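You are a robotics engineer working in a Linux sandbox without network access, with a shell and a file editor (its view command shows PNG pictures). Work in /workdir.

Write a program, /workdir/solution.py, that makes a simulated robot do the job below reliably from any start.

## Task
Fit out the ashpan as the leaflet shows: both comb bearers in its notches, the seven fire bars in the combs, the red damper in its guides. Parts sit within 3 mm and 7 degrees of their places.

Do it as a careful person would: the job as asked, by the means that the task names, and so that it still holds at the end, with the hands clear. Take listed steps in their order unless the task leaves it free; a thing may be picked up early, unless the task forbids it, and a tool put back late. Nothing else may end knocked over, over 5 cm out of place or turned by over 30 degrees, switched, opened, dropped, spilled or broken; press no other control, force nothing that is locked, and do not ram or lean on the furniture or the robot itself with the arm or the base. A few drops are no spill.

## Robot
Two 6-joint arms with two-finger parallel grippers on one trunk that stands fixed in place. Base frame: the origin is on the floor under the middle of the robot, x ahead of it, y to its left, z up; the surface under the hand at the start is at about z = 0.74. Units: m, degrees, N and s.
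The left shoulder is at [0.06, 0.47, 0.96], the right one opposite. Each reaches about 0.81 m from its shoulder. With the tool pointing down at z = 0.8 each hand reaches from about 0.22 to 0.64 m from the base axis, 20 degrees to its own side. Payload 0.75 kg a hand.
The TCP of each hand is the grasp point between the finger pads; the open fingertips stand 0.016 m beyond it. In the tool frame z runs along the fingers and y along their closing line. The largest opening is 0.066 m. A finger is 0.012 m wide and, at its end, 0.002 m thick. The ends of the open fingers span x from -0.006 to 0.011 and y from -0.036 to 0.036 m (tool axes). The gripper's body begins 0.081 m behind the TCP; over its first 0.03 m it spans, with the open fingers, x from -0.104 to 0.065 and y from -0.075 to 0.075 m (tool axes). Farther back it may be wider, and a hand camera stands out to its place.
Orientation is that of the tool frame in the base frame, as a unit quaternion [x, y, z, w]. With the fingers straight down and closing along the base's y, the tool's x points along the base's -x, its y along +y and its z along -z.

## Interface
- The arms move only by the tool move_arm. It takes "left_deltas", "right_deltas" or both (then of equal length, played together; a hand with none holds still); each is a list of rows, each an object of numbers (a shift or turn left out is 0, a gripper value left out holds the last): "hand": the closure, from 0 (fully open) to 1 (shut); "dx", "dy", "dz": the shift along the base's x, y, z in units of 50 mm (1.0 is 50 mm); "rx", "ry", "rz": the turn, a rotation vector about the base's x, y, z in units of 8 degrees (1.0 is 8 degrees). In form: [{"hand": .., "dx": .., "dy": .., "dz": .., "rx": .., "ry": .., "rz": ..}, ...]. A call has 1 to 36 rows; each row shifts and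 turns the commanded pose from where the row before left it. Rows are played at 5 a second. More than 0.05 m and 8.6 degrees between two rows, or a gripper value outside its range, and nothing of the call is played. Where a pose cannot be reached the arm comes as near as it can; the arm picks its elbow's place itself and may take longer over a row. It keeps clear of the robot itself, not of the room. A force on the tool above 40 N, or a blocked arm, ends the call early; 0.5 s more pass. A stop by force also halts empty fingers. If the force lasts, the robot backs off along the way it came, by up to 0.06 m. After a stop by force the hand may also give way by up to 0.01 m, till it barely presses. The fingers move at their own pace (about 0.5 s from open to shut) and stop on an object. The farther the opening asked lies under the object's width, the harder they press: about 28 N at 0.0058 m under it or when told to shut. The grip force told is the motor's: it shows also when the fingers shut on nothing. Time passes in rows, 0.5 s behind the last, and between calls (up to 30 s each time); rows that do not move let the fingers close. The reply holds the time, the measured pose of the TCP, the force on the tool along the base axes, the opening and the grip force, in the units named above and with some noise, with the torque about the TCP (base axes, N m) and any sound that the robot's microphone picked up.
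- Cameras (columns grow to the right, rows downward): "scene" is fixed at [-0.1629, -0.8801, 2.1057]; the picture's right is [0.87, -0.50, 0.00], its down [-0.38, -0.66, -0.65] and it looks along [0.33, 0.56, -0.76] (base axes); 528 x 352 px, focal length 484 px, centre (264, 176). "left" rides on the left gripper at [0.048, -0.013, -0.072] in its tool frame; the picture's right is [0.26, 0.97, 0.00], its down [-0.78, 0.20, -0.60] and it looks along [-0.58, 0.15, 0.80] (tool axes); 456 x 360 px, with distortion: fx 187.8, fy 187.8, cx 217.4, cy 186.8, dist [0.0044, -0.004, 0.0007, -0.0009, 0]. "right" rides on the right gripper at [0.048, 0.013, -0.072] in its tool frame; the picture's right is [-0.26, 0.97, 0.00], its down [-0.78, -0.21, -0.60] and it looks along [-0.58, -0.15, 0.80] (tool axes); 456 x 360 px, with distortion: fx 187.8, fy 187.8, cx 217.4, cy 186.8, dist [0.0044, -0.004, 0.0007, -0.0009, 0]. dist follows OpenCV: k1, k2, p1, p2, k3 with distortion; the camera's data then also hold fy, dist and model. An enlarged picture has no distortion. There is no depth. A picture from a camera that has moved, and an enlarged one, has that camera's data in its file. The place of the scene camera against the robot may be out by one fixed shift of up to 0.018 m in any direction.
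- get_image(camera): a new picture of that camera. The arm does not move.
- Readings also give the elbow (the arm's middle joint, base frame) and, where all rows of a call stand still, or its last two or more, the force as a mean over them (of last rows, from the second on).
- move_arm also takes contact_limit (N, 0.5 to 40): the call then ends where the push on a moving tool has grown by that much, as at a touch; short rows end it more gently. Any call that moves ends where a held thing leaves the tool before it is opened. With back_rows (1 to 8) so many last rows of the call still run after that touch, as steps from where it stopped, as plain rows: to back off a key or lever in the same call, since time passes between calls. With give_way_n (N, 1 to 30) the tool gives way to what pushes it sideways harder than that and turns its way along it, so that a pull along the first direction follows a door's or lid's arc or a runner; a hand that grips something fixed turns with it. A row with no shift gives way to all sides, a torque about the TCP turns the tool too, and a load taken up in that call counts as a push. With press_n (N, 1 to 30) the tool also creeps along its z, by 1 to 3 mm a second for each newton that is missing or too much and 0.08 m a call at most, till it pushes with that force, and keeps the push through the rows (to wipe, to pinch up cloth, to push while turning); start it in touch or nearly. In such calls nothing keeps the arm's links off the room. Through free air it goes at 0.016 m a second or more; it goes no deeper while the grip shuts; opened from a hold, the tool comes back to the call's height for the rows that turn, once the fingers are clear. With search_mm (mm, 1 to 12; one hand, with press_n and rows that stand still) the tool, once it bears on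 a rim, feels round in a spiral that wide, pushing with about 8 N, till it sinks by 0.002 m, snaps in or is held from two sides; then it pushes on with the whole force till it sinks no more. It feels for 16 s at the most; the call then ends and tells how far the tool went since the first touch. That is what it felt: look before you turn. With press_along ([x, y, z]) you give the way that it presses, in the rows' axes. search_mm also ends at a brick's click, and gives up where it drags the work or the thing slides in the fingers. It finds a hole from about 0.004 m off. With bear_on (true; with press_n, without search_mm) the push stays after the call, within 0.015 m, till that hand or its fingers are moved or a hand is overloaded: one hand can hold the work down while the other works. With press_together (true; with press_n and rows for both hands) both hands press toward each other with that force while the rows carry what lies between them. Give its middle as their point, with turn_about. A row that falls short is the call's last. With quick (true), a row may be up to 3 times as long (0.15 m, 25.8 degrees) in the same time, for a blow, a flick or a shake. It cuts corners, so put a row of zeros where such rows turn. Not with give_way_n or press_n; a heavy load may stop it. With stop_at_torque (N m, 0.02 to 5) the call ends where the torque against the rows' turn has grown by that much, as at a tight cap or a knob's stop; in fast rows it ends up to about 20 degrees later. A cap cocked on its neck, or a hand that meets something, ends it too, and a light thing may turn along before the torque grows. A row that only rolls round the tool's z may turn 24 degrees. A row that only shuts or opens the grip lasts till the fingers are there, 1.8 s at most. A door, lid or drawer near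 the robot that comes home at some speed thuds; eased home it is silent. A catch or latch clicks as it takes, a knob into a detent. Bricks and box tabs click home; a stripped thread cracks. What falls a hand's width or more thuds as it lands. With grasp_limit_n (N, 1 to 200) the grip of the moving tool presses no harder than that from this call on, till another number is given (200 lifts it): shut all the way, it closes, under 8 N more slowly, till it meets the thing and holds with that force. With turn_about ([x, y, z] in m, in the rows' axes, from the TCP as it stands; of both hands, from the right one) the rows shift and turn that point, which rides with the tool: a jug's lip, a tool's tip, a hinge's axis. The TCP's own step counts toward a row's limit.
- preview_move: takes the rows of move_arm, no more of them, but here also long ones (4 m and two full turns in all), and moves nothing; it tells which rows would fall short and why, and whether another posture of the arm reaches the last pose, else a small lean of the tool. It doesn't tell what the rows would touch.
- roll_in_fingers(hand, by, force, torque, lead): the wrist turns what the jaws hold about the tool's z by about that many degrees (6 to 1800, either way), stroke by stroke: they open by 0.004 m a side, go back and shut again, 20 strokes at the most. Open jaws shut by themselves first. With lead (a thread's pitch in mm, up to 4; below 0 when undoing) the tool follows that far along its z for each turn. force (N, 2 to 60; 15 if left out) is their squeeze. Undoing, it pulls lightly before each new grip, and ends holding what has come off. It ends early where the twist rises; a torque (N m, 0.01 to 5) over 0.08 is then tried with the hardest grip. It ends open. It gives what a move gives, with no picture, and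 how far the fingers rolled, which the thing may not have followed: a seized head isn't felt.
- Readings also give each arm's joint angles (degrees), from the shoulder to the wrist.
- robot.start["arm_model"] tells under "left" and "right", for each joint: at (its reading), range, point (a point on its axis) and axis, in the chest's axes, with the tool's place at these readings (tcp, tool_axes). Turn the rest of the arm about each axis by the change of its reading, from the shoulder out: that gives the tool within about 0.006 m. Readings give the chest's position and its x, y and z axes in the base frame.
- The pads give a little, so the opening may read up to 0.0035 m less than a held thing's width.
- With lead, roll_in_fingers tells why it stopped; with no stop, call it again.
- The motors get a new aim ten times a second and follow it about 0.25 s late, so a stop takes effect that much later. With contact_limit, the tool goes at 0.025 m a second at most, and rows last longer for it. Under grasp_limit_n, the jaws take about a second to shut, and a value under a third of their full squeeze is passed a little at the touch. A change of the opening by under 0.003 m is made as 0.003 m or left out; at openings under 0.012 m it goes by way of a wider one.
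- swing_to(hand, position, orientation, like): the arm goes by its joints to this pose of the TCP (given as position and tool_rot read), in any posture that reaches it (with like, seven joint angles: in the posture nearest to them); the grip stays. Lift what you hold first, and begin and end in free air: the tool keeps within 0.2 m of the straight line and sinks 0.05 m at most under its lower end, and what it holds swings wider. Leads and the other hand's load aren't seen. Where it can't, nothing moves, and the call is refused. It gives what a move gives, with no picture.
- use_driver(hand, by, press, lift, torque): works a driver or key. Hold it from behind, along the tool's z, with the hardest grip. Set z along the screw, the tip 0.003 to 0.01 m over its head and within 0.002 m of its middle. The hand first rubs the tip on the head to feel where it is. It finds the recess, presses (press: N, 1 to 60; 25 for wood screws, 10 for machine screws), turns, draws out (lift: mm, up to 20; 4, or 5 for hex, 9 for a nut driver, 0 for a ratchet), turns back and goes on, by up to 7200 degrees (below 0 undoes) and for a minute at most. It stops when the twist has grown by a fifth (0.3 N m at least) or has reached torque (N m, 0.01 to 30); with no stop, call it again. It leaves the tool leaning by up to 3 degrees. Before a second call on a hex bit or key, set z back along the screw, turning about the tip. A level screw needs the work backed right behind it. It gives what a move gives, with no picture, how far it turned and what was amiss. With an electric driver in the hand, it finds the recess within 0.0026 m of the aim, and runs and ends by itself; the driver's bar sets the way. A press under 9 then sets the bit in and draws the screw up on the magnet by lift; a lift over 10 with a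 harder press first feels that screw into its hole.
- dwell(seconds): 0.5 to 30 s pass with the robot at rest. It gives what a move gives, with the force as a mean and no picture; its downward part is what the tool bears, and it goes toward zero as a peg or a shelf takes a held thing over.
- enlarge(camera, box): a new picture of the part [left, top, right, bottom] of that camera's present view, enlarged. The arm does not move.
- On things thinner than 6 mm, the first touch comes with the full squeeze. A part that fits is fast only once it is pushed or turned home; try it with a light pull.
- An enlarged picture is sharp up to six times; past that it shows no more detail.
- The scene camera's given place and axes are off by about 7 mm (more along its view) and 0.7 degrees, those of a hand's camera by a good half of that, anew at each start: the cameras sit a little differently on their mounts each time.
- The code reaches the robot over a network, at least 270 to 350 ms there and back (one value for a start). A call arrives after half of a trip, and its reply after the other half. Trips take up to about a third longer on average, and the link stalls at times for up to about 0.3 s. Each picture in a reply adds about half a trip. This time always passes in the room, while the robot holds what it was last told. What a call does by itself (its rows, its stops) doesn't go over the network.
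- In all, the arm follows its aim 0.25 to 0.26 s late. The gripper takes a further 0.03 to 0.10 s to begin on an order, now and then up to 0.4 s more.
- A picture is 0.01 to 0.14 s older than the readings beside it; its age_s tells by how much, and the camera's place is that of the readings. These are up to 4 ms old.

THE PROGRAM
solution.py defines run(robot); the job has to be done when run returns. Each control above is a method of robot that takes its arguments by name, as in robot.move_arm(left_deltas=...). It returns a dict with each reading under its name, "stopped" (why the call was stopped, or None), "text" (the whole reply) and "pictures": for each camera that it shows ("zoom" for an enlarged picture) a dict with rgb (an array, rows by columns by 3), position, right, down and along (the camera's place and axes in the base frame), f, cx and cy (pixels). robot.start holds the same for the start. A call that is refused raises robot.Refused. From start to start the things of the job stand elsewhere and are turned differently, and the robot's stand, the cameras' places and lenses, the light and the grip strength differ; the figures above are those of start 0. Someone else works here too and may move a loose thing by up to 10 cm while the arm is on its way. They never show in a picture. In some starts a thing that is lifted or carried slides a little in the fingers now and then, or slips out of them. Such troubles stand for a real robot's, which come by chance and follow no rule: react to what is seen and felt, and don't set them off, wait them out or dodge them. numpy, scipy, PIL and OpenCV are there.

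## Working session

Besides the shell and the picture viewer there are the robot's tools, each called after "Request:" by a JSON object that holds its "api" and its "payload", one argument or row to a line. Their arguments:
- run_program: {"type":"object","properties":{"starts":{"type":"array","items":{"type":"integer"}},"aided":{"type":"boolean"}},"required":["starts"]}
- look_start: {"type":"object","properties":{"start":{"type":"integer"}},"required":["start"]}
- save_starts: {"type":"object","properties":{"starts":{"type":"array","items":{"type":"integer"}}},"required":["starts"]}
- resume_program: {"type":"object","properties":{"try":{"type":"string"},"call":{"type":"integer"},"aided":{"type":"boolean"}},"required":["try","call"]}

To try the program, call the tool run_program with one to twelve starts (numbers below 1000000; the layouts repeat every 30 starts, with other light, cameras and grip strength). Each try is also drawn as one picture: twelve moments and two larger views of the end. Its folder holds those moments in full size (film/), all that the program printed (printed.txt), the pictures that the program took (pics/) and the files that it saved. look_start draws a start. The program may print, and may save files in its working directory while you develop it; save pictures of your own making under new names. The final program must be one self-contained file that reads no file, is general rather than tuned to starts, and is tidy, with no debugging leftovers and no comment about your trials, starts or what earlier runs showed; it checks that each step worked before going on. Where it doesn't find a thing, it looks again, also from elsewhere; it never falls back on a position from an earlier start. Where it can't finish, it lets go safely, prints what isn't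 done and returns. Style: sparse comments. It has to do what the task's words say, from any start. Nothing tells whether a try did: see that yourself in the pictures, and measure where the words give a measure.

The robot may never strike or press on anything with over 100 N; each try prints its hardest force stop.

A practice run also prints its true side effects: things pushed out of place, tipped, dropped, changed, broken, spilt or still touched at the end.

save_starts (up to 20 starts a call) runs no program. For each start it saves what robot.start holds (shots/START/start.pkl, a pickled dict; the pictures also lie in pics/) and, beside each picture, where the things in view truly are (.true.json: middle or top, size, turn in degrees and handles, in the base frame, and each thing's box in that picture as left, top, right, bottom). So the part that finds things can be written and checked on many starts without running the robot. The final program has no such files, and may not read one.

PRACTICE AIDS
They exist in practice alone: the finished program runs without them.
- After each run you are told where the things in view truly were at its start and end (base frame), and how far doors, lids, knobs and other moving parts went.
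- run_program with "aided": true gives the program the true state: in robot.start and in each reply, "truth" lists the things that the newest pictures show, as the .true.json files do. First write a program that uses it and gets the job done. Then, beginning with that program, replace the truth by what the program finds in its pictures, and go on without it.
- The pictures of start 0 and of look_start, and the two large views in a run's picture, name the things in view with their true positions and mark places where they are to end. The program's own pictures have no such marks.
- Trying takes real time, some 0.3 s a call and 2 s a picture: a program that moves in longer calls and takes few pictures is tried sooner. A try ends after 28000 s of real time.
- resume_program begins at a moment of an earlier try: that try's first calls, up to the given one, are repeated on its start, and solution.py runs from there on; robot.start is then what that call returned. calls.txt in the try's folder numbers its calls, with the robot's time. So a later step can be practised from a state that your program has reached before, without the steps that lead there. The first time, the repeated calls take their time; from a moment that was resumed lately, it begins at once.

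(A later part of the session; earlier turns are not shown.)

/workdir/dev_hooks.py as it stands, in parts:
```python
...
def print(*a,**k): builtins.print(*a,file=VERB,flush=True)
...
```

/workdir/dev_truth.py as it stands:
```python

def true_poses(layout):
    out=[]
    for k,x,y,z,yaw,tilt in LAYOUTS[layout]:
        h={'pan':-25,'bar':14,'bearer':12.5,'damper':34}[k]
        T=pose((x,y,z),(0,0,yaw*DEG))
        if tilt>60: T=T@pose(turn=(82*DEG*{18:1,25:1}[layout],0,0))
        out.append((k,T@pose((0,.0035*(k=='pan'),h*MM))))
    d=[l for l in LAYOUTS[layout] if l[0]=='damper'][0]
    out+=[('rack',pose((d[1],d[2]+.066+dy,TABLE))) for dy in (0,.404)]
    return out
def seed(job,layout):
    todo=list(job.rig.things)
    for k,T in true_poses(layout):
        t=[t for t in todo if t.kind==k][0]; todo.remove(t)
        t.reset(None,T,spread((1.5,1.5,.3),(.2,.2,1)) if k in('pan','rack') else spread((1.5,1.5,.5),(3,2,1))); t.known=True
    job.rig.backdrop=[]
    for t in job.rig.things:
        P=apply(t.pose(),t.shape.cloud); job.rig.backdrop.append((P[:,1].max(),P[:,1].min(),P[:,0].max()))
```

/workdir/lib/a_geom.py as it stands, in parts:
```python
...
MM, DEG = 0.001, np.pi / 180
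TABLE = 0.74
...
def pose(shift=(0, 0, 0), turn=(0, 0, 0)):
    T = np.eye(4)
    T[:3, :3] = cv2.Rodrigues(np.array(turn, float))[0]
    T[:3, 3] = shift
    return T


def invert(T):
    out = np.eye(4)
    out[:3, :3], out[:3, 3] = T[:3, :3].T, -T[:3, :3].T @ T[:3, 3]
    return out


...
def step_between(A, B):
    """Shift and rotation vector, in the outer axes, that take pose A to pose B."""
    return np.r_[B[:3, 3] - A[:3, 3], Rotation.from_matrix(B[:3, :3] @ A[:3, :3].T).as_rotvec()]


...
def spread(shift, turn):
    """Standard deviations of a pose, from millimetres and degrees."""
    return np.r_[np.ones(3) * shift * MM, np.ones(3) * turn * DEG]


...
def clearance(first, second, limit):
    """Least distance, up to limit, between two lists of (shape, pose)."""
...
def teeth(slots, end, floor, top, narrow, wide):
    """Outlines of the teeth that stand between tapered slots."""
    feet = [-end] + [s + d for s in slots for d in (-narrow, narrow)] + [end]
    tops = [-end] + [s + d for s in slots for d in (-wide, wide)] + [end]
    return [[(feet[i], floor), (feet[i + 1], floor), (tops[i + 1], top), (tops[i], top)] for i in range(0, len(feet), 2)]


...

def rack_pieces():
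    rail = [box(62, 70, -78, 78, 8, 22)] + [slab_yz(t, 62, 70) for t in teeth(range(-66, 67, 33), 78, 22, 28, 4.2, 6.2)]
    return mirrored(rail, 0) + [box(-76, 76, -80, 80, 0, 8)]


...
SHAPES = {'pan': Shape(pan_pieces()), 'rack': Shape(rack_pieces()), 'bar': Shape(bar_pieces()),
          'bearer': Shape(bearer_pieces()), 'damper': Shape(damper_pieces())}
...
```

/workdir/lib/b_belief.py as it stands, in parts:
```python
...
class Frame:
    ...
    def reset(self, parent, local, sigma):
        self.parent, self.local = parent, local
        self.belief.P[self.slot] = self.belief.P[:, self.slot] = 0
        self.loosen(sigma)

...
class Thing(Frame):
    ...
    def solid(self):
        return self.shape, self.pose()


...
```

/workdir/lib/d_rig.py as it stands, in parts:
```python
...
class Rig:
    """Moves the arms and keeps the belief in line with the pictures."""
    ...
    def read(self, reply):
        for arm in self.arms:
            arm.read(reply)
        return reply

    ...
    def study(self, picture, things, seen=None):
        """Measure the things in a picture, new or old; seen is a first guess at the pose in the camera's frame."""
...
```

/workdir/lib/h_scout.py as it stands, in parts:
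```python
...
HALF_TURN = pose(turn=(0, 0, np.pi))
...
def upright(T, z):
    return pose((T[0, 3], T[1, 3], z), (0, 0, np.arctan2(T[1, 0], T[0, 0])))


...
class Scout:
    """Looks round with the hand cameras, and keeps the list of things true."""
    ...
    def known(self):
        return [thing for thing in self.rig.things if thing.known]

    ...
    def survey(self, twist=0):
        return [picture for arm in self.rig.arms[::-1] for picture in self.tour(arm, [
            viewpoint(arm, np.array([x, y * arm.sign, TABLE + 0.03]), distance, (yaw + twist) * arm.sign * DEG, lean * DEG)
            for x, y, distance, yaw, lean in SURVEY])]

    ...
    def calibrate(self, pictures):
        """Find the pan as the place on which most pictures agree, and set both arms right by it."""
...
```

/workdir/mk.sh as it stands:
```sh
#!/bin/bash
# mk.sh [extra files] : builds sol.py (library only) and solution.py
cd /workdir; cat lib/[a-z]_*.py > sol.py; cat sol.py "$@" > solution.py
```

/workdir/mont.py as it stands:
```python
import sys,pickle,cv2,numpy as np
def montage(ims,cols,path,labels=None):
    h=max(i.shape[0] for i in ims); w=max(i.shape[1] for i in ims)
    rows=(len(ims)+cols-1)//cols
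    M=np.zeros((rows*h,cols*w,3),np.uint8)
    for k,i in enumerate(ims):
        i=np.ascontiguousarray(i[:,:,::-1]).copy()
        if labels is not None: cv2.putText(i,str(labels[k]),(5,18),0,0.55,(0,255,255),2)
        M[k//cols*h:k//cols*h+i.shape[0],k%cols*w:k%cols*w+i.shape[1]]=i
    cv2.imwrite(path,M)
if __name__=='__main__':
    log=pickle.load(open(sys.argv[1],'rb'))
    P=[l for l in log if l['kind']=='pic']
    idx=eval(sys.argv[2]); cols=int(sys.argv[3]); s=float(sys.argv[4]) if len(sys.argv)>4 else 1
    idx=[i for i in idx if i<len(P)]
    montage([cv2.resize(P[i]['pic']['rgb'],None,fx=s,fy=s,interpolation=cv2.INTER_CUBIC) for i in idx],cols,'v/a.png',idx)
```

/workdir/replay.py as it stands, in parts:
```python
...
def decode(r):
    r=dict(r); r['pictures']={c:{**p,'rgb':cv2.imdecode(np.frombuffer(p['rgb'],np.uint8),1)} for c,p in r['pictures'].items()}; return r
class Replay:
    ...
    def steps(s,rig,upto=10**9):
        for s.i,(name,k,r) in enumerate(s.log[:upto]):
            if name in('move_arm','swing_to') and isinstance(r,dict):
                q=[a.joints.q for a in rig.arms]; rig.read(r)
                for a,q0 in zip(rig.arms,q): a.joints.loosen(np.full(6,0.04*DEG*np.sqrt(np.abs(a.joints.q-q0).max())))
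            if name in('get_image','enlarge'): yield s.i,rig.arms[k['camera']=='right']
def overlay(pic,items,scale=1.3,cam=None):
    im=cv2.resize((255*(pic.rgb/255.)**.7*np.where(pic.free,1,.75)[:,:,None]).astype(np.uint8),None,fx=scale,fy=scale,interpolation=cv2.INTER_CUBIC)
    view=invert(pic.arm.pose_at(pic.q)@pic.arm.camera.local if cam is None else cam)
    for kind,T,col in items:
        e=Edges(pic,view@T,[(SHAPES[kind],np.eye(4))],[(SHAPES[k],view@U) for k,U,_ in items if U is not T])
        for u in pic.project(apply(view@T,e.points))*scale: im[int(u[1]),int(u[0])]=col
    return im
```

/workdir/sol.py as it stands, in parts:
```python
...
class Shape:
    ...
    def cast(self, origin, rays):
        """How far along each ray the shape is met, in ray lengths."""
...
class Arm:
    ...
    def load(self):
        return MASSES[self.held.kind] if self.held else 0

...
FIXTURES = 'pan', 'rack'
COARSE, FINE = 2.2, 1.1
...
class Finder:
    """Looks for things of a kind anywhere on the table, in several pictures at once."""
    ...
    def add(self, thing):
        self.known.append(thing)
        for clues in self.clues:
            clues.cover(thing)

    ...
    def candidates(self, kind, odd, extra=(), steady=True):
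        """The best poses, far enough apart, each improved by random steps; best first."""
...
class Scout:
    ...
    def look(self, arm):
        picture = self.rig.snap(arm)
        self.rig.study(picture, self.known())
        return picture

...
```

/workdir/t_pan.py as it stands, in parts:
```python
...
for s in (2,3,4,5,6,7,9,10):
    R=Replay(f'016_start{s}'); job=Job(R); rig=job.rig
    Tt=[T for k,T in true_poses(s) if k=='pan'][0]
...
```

```bash
cd /workdir && cat >> lib/h_scout.py <<'E'

    def missing(self, kind=None):
        return [thing for thing in self.rig.things if not thing.known and kind in (None, thing.kind)]

    def likely(self, kind):
        """Poses worth trying: a part in a rack's slot, or a rack under a part."""
        def in_slots(part):
            return [pose((0, y * MM, IN_RACK[part] * MM)) for y in RACK_SLOTS]

        if kind == 'rack':
            return [upright(t.pose() @ invert(T), TABLE) for t in self.known() if t.kind in ('bar', 'bearer')
                    and abs(t.pose()[2, 3] - TABLE - IN_RACK[t.kind] * MM) < 5 * MM for T in in_slots(t.kind)]
        return [t.pose() @ T for t in self.known() if t.kind == 'rack' and kind != 'pan' for T in in_slots(kind)]

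    def adopt(self, finder, kinds, odd):
        """Give the best places that the finder offers to the missing things of these kinds."""
        options = {kind: finder.candidates(kind, odd, self.likely(kind)) for kind in kinds if self.missing(kind)}
        new = []
        while True:
            offers = [(merit, kind, T) for kind, found in options.items() if self.missing(kind)
                      for merit, T in zip(finder.merit(kind, found, FINE), found) if merit > 150]
            around = [t.solid() for t in self.known()]
            for merit, kind, T in sorted(offers, key=lambda offer: -offer[0]):
                if clearance([(SHAPES[kind], T)], around, 0) > -2.5 * MM or kind == 'rack' and clearance(
                        [(SHAPES[kind], T)], [t.solid() for t in self.known() if t.kind in FIXTURES], 0) > -2.5 * MM:
                    break
            else:
                return new
            thing = self.missing(kind)[0]
            if kind in FIXTURES:
                thing.reset(None, upright(T, TABLE), spread((2, 2, 0.3), (0.1, 0.1, 1)))
            else:
                thing.reset(None, T, spread(2, (6, 1, 1)))
            thing.known, thing.merit = True, merit
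            finder.add(thing)
            new.append(thing)

    def search(self, pictures):
        for odd in (0.15, 0.6, 0.8):
            if self.missing():
                finder = Finder(pictures, self.known())
                new = [t for kinds in (['pan'], ['bar', 'bearer', 'damper'], ['rack']) for t in self.adopt(finder, kinds, odd)]
                for picture in pictures:
                    self.rig.study(picture, new)
E
python - <<'E'
s=open('lib/a_geom.py').read()
s=s.replace("teeth(range(-66, 67, 33), 78","teeth(RACK_SLOTS, 78").replace("def rack_pieces():","RACK_SLOTS = range(-66, 67, 33)\nIN_RACK = {'bar': 38, 'bearer': 47, 'damper': 76}\n\n\ndef rack_pieces():")
open('lib/a_geom.py','w').write(s)
s=open('replay.py').read()
s+='''
class Seq:
    """replays calls in order"""
    class Refused(Exception): pass
    def __init__(s,run):
        s.log,s.notes=pickle.load(open(glob.glob(f'/workdir/runs/{run}/log.pkl')[0],'rb')); s.start=s.log[0][2]; s.i=0
    def __getattr__(s,name):
        def call(**k):
            s.i+=1; n,_,r=s.log[s.i]; assert n==name,(s.i,n,name)
            return decode(r) if r.get('pictures') else r
        return call
def err(t,truth,gauge):
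    best=None
    for k,T in truth:
        if k==t.kind:
            for F in (np.eye(4),HALF_TURN) if k!='pan' else (np.eye(4),):
                d=step_between(np.eye(4),invert(gauge@T@F)@t.pose())/spread(1,1)
                c=np.linalg.norm(d[:3])+abs(d[5])
                if best is None or c<best[0]: best=c,d
    return best[1]
'''
open('replay.py','w').write(s)
E
./mk.sh; cat > t_find.py <<'E'
from replay import *
for run in sys.argv[1:]:
    R=Seq(run); rig=Rig(R); sc=Scout(rig); t0=time.time()
    P=sc.calibrate(sc.survey()); t1=time.time()
    sc.search(P); t2=time.time()
    truth=true_poses(int(run.split('start')[1])%30); Tp=[T for k,T in truth if k=='pan'][0]
    E=sc.pan.pose(); flip=E[:3,0]@Tp[:3,0]<0
    gauge=(E@HALF_TURN if flip else E)@invert(Tp)
    f=Finder(P,[t for t in sc.known() if t is not sc.pan])
    print(run,'%.1f %.1f'%(t1-t0,t2-t1),'flip',flip,f.merit('pan',np.array([E,E@HALF_TURN]),FINE).round(),'missing',[t.kind for t in sc.missing()])
    for t in sc.known()[1:]:
        S=np.array([p.support[t] for p in P if t in p.support])
        print('  ',t.kind,'%.0f'%t.merit,err(t,truth,gauge).round(1),'n',len(S),'sup %.2f'%np.average(S[:,0],weights=S[:,1]))
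E
python t_find.py 017_start30 017_start31 017_start38 017_start40
```

```text
017_start30 8.0 7.7 flip False [7091. 5846.] missing []
   rack 2218 [-0.   1.3  0.3 -0.  -0.   0.2] n 16 sup 0.50
   rack 1458 [-0.4  1.1 -0.2  0.  -0.1  0.1] n 15 sup 0.48
   bearer 1808 [ 0.2 -0.1 -0.2 -0.2  0.3  0. ] n 12 sup 0.59
   bearer 1569 [ 0.2 -0.3 -0.2 -0.2  0.2  0.1] n 13 sup 0.56
   bar 2228 [ -0.1  -0.    0.2 -10.1  -0.2   0. ] n 15 sup 0.66
   bar 2222 [-0.  -0.2 -0.4 -1.1 -0.2  0. ] n 14 sup 0.85
   bar 2091 [-204.1  130.8  -29.7  -94.4   95.1  -47.9] n 10 sup 0.65
   bar 2086 [ 0.4 -0.3 -0.3 -2.  -0.1 -0. ] n 12 sup 0.78
   bar 2025 [ 0.1 -0.1  0.1  1.6  0.   0. ] n 13 sup 0.78
   bar 1771 [ -0.9 -10.8  -3.6  29.2  -0.2  -0.1] n 12 sup 0.58
   bar 1711 [-219.5  -18.1   -6.6  -39.9  -43.4   79. ] n 10 sup 0.50
   damper 1406 [-0.1  0.3  0.1  0.   0.   0.2] n 13 sup 0.62
017_start31 7.8 8.0 flip False [7868. 6026.] missing []
   rack 2613 [-0.3  2.3 -0.2 -0.2 -0.1 -0.1] n 13 sup 0.50
   rack 1485 [-0.1 -0.1  0.6 -0.2  0.2 -0. ] n 16 sup 0.59
   bearer 1861 [-0.2  0.3  0.4  0.2 -0.2 -0. ] n 12 sup 0.61
   bearer 1468 [-0.1  0.5  0.3 -0.1 -0.2  0. ] n 14 sup 0.55
   bar 2149 [-0.3  0.3  0.6 -0.1 -0.1 -0. ] n 15 sup 0.84
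   bar 2039 [  0.6   0.3   0.6 -15.2   0.4  -0.1] n 13 sup 0.64
   bar 2007 [-0.4  0.1 -0.2 -1.9 -0.2  0. ] n 12 sup 0.82
   bar 2002 [ 0.3 -0.1 -0.2  1.5  0.3  0.1] n 12 sup 0.80
   bar 1806 [ 0.2 -0.2 -0.3  1.5  0.1 -0.1] n 12 sup 0.84
   bar 1757 [ 0.6 -0.1 -0.1 15.8  0.6 -0.1] n 11 sup 0.78
   bar 766 [-139.8  108.2    8.6   49.4   47.8   79.9] n 10 sup 0.47
   damper 1200 [-0.5  4.2 -0.3 -9.7 -1.2  0.6] n 12 sup 0.55
017_start38 6.8 7.3 flip False [8153. 5232.] missing []
   rack 2732 [ 0.9 -2.9  0.7  0.  -0.1 -0. ] n 16 sup 0.44
   rack 2072 [ 0.7 -0.6  1.   0.1 -0.1 -0. ] n 13 sup 0.54
   bearer 1132 [-0.8 -1.1  1.1  4.8  0.2  0. ] n 12 sup 0.49
   bearer 755 [207.2 206.  -20.  113.1  95.2  31. ] n 13 sup 0.56
   bar 1941 [  0.9   1.2   2.  -14.4   0.3  -0. ] n 12 sup 0.63
   bar 1910 [ 0.3  0.9  1.1 12.1  2.3 -0.2] n 11 sup 0.75
   bar 1840 [-0.3 -0.1  0.6  2.1  0.3  0.1] n 11 sup 0.80
   bar 1702 [ 0.5 -0.2  0.5 -1.1 -0.1 -0.1] n 12 sup 0.84
   bar 1626 [-0.2  0.3  0.5  0.4  0.1 -0.1] n 10 sup 0.82
   bar 1555 [-0.3  0.2  0.4  1.4  0.1 -0. ] n 12 sup 0.79
   bar 1064 [ 0.4 -0.7 -0.1 -0.8  2.6  0.3] n 9 sup 0.79
   damper 667 [-1.3 -1.1  0.7  2.1 -0.3 -0.2] n 8 sup 0.61
017_start40 9.5 9.7 flip False [6503. 3383.] missing []
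   rack 2413 [ 2.1 -0.5  0.1  0.   0.1  0.4] n 14 sup 0.57
   rack 1823 [-0.9 -0.  -0.1  0.  -0.   0.5] n 16 sup 0.49
   bearer 1921 [ 0.9 -0.2  0.2 -0.8 -0.1  0.5] n 12 sup 0.61
   bearer 1108 [-1.1  0.3  0.2 -1.1 -0.   0.4] n 12 sup 0.50
   bar 2253 [ 2.4 -0.5  0.4 -1.1  0.1  0.5] n 12 sup 0.88
   bar 2164 [ -0.1  -0.8  -0.3 -14.5  -0.1   0.4] n 13 sup 0.76
   bar 2139 [-1.7  0.5  0.4  3.6 -0.1  0.5] n 13 sup 0.84
   bar 2085 [ 0.4 -0.2  0.4  1.1 -0.1  0.3] n 14 sup 0.81
   bar 2012 [ 2.2 -0.6  0.4 -1.3  0.2  0.4] n 12 sup 0.82
   bar 1957 [-2.7  0.5  0.3  1.3 -0.1  0.5] n 12 sup 0.84
   bar 1858 [ -0.6   0.    0.3 -14.4  -0.6   0.5] n 14 sup 0.65
   damper 901 [ 1.7 -1.  -1.1  1.5  0.6 -0.5] n 11 sup 0.59
```

```bash
cd /workdir && cat > t_find2.py <<'E'
from replay import *
ims=[]
for run in sys.argv[1:]:
    R=Seq(run); rig=Rig(R); sc=Scout(rig)
    P=sc.calibrate(sc.survey()); sc.search(P)
    truth=true_poses(int(run.split('start')[1])%30); Tp=[T for k,T in truth if k=='pan'][0]
    E=sc.pan.pose(); flip=E[:3,0]@Tp[:3,0]<0
    gauge=(E@HALF_TURN if flip else E)@invert(Tp)
    bad=[t for t in sc.known()[1:] if np.abs(err(t,truth,gauge)[:4]).max()>20]
    for b in bad:
        for p in sorted(P,key=lambda p:-np.prod(p.support.get(b,(0,0))))[:2]:
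            ims.append(overlay(p,[(t.kind,t.pose(),(255,0,255) if t is b else (0,255,0)) for t in (b,sc.pan)],1.3))
montage(ims[:9],3,'v/a.png')
E
python t_find2.py 017_start30 017_start31 017_start38
```

```text
(no output)
```

View /workdir/v/a.png

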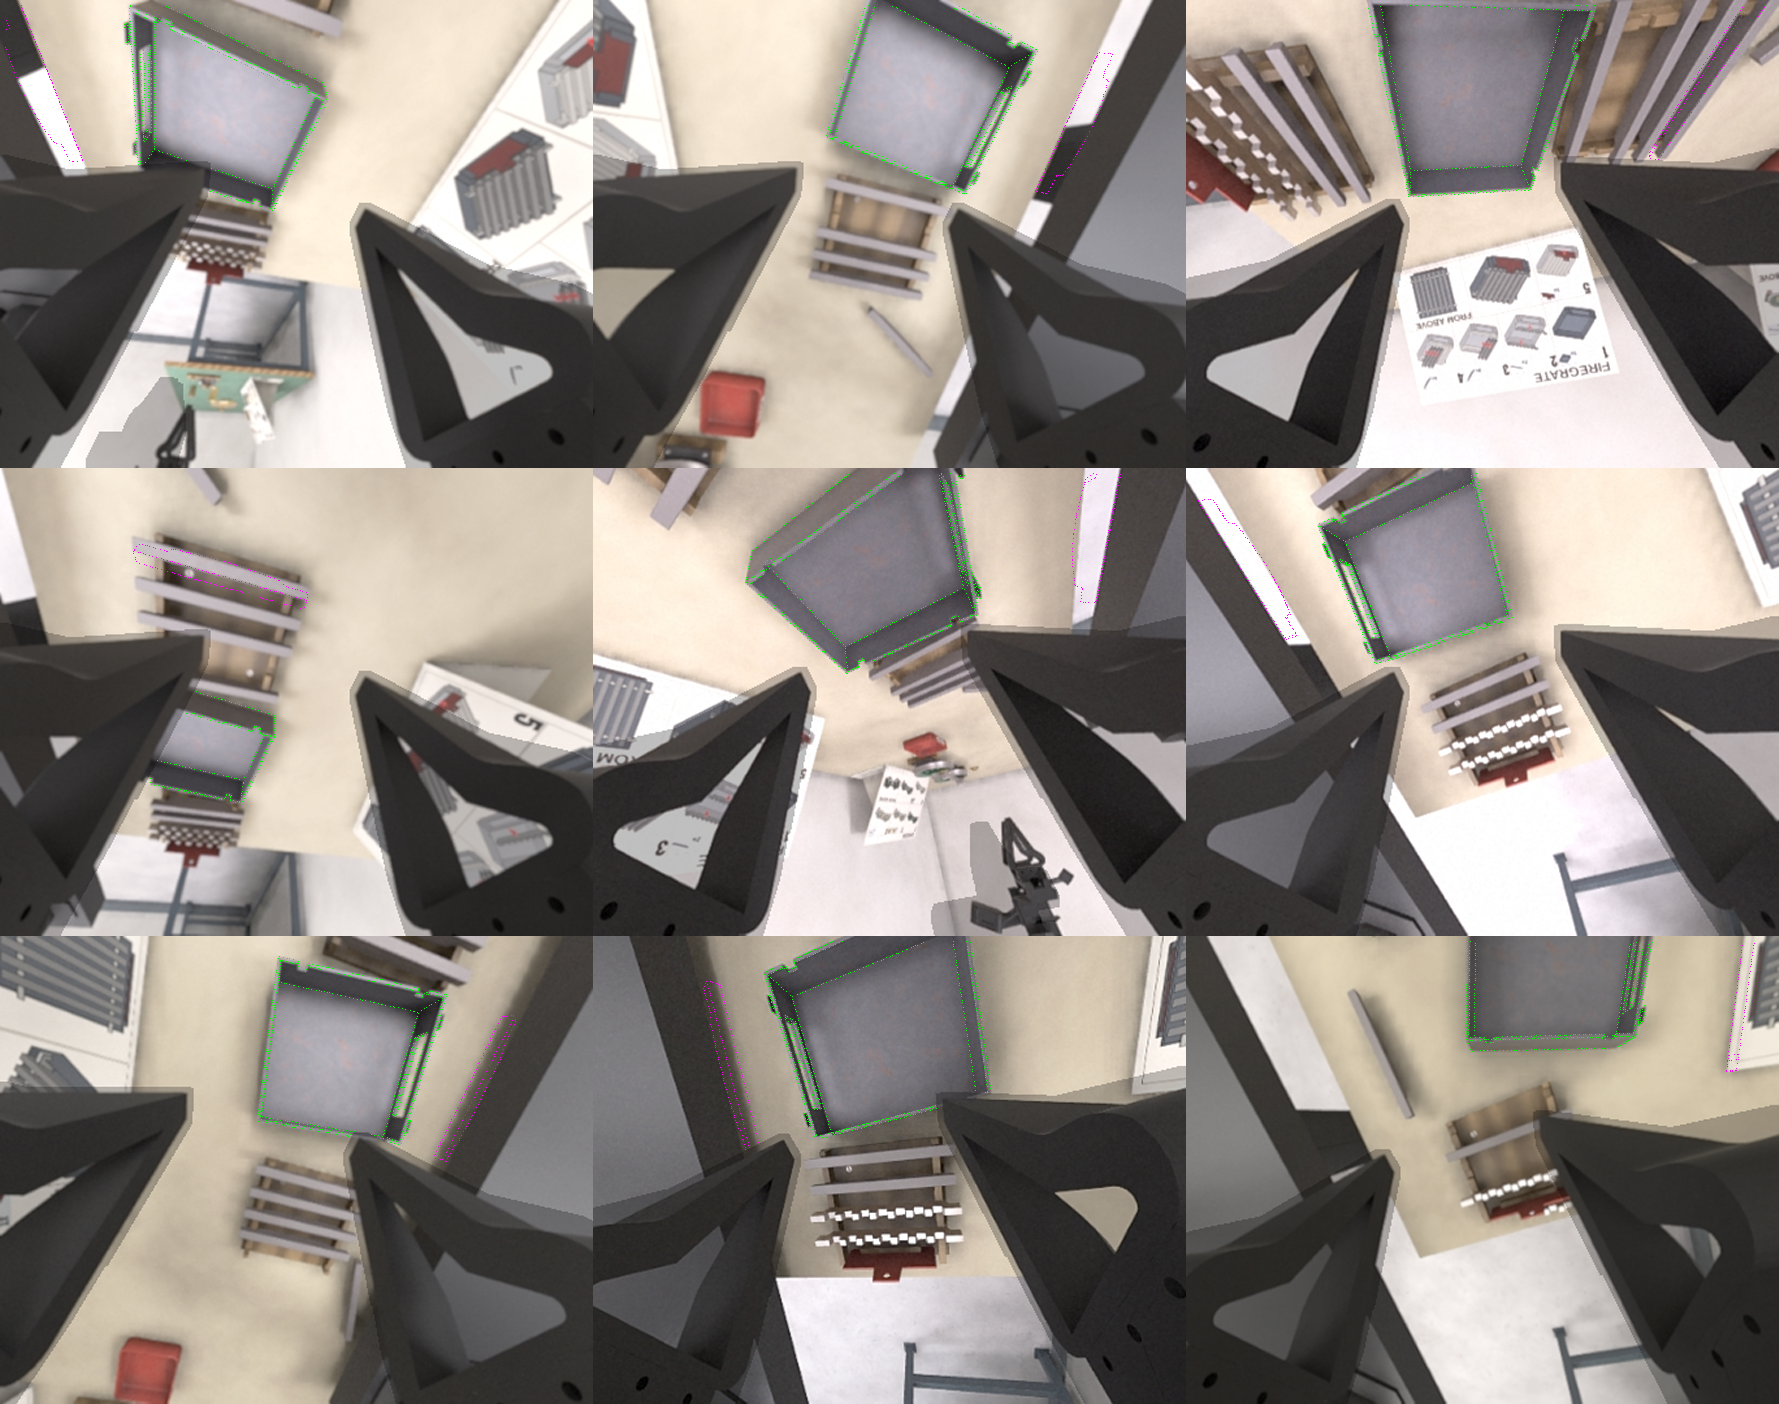

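```bash
cd /workdir && cat > t_col.py <<'E'
from replay import *
for s in (2,3,4,5,6,7,9):
    R=Replay(f'016_start{s}'); rig=Rig(R); sc=Scout(rig)
    class J: pass
    j=J(); j.rig=rig; seed(j,s); acc={}
    for i,arm in R.steps(rig,29):
        p=sc.look(arm); cam=arm.camera.pose()
        grid=np.mgrid[2:456:3,2:360:3].T.reshape(-1,2); grid=grid[p.free[grid[:,1],grid[:,0]]]
        rays=np.c_[(grid+.5-p.centre)/p.f,np.ones(len(grid))]@cam[:3,:3].T
        D=np.array([t.shape.cast((invert(t.pose())@cam)[:3,3],rays@t.pose()[:3,:3]) for t in rig.things])
        hit=cam[:3,3]+rays*((TABLE-cam[2,3])/rays[:,2])[:,None]
        area=(rays[:,2]<0)&(hit[:,0]>.24)&(hit[:,0]<.6)&(hit[:,1]>-.33)&(hit[:,1]<.55)
        L=p.log[grid[:,1],grid[:,0]]; F=np.c_[L[:,0]-L[:,2],L[:,0]-L[:,1],L.mean(1)]
        if area.sum()<300: continue
        A=F[area]; ref=np.median(A[A[:,2]>np.percentile(A[:,2],60)],0)
        kind=np.where(np.isfinite(D.min(0)),np.array([t.kind for t in rig.things])[D.argmin(0)],np.where(area,'table','-'))
        acc.setdefault((arm.side,'ref'),[]).append(ref[None])
        for k in set(kind)-{'-'}: acc.setdefault((arm.side,k),[]).append(F[kind==k]-ref)
    for side in ('left','right'):
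        o=[]
        for k in ('ref','table','bar','bearer','pan','rack','damper'):
            A=np.vstack(acc.get((side,k),[np.zeros((1,3))])); c=1 if k=='damper' else 0
            o.append('%s %s'%(k[:3],' '.join('%.2f'%v for v in np.percentile(A[:,c],[10,50,90])))+(' L %.1f %.1f'%tuple(np.percentile(A[:,2],[5,95])) if k in('bar','bearer') else ''))
        print(s,side[0],' | '.join(o).replace('0.','.'))
E
python t_col.py
```

```text
2 l ref .19 .19 .24 | tab -.15 .01 .06 | bar -.16 -.11 -.03 L -1.2 -.2 | bea -.06 .03 .08 L -1.2 -.4 | pan -.25 -.21 -.08 | rac .04 .17 .27 | dam .25 .43 .52
2 r ref .24 .25 .26 | tab -.18 .00 .02 | bar -.15 -.12 -.06 L -1.1 -.1 | bea -.15 -.07 .12 L -1.0 .2 | pan -.24 -.22 -.12 | rac -.00 .09 .19 | dam .11 .43 .55
3 l ref .28 .28 .30 | tab -.02 .00 .03 | bar -.17 -.15 -.08 L -1.1 -.1 | bea -.11 .03 .13 L -1.1 .0 | pan -.26 -.24 -.17 | rac -.02 .09 .19 | dam .14 .39 .47
3 r ref .22 .23 .23 | tab -.20 -.00 .01 | bar -.17 -.16 -.11 L -1.0 -.2 | bea -.15 -.09 .07 L -1.0 .2 | pan -.25 -.22 -.13 | rac -.04 .05 .16 | dam .16 .44 .57
4 l ref .17 .17 .18 | tab -.02 .00 .02 | bar -.17 -.15 -.07 L -1.1 -.2 | bea -.09 -.05 .07 L -1.0 -.1 | pan -.24 -.23 -.10 | rac -.02 .08 .17 | dam .11 .32 .45
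4 r ref .33 .35 .36 | tab -.03 -.00 .02 | bar -.18 -.14 -.08 L -.9 -.1 | bea -.15 -.05 .13 L -1.0 .3 | pan -.27 -.24 -.19 | rac -.05 .04 .17 | dam .17 .41 .53
5 l ref .25 .25 .25 | tab -.03 -.00 .01 | bar -.18 -.17 -.08 L -1.1 -.1 | bea -.15 -.09 -.05 L -1.0 -.2 | pan -.27 -.26 -.15 | rac -.09 .02 .12 | dam .04 .18 .39
5 r ref .22 .23 .23 | tab -.05 -.00 .01 | bar -.18 -.16 -.09 L -1.0 -.2 | bea -.16 -.08 .10 L -1.0 .3 | pan -.25 -.24 -.18 | rac -.04 .02 .12 | dam .09 .41 .55
6 l ref .08 .08 .09 | tab -.02 .00 .02 | bar -.17 -.14 -.06 L -1.1 -.1 | bea -.11 -.02 .15 L -.9 .1 | pan -.25 -.23 -.15 | rac -.04 .08 .18 | dam .06 .23 .42
6 r ref .11 .12 .12 | tab -.21 -.00 .01 | bar -.16 -.14 -.08 L -1.0 -.2 | bea -.13 -.06 .12 L -.9 .4 | pan -.23 -.20 -.11 | rac -.01 .06 .17 | dam .15 .43 .58
7 l ref .33 .33 .34 | tab -.03 .00 .02 | bar -.18 -.16 -.09 L -1.1 -.1 | bea -.11 .02 .08 L -1.1 -.1 | pan -.27 -.26 -.19 | rac -.02 .11 .21 | dam .16 .39 .46
7 r ref .29 .30 .30 | tab -.05 -.00 .01 | bar -.18 -.16 -.10 L -1.0 -.2 | bea -.19 -.07 .13 L -1.0 .3 | pan -.27 -.25 -.17 | rac -.04 .03 .13 | dam .17 .43 .56
9 l ref .23 .24 .24 | tab -.03 .00 .02 | bar -.17 -.15 -.08 L -1.2 -.1 | bea -.08 .04 .10 L -.9 .0 | pan -.26 -.25 -.16 | rac -.03 .08 .18 | dam .19 .42 .47
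9 r ref .19 .20 .21 | tab -.21 -.00 .02 | bar -.17 -.14 -.09 L -.9 -.2 | bea -.14 -.07 .09 L -.9 .2 | pan -.25 -.22 -.14 | rac -.01 .09 .18 | dam .15 .44 .59
```

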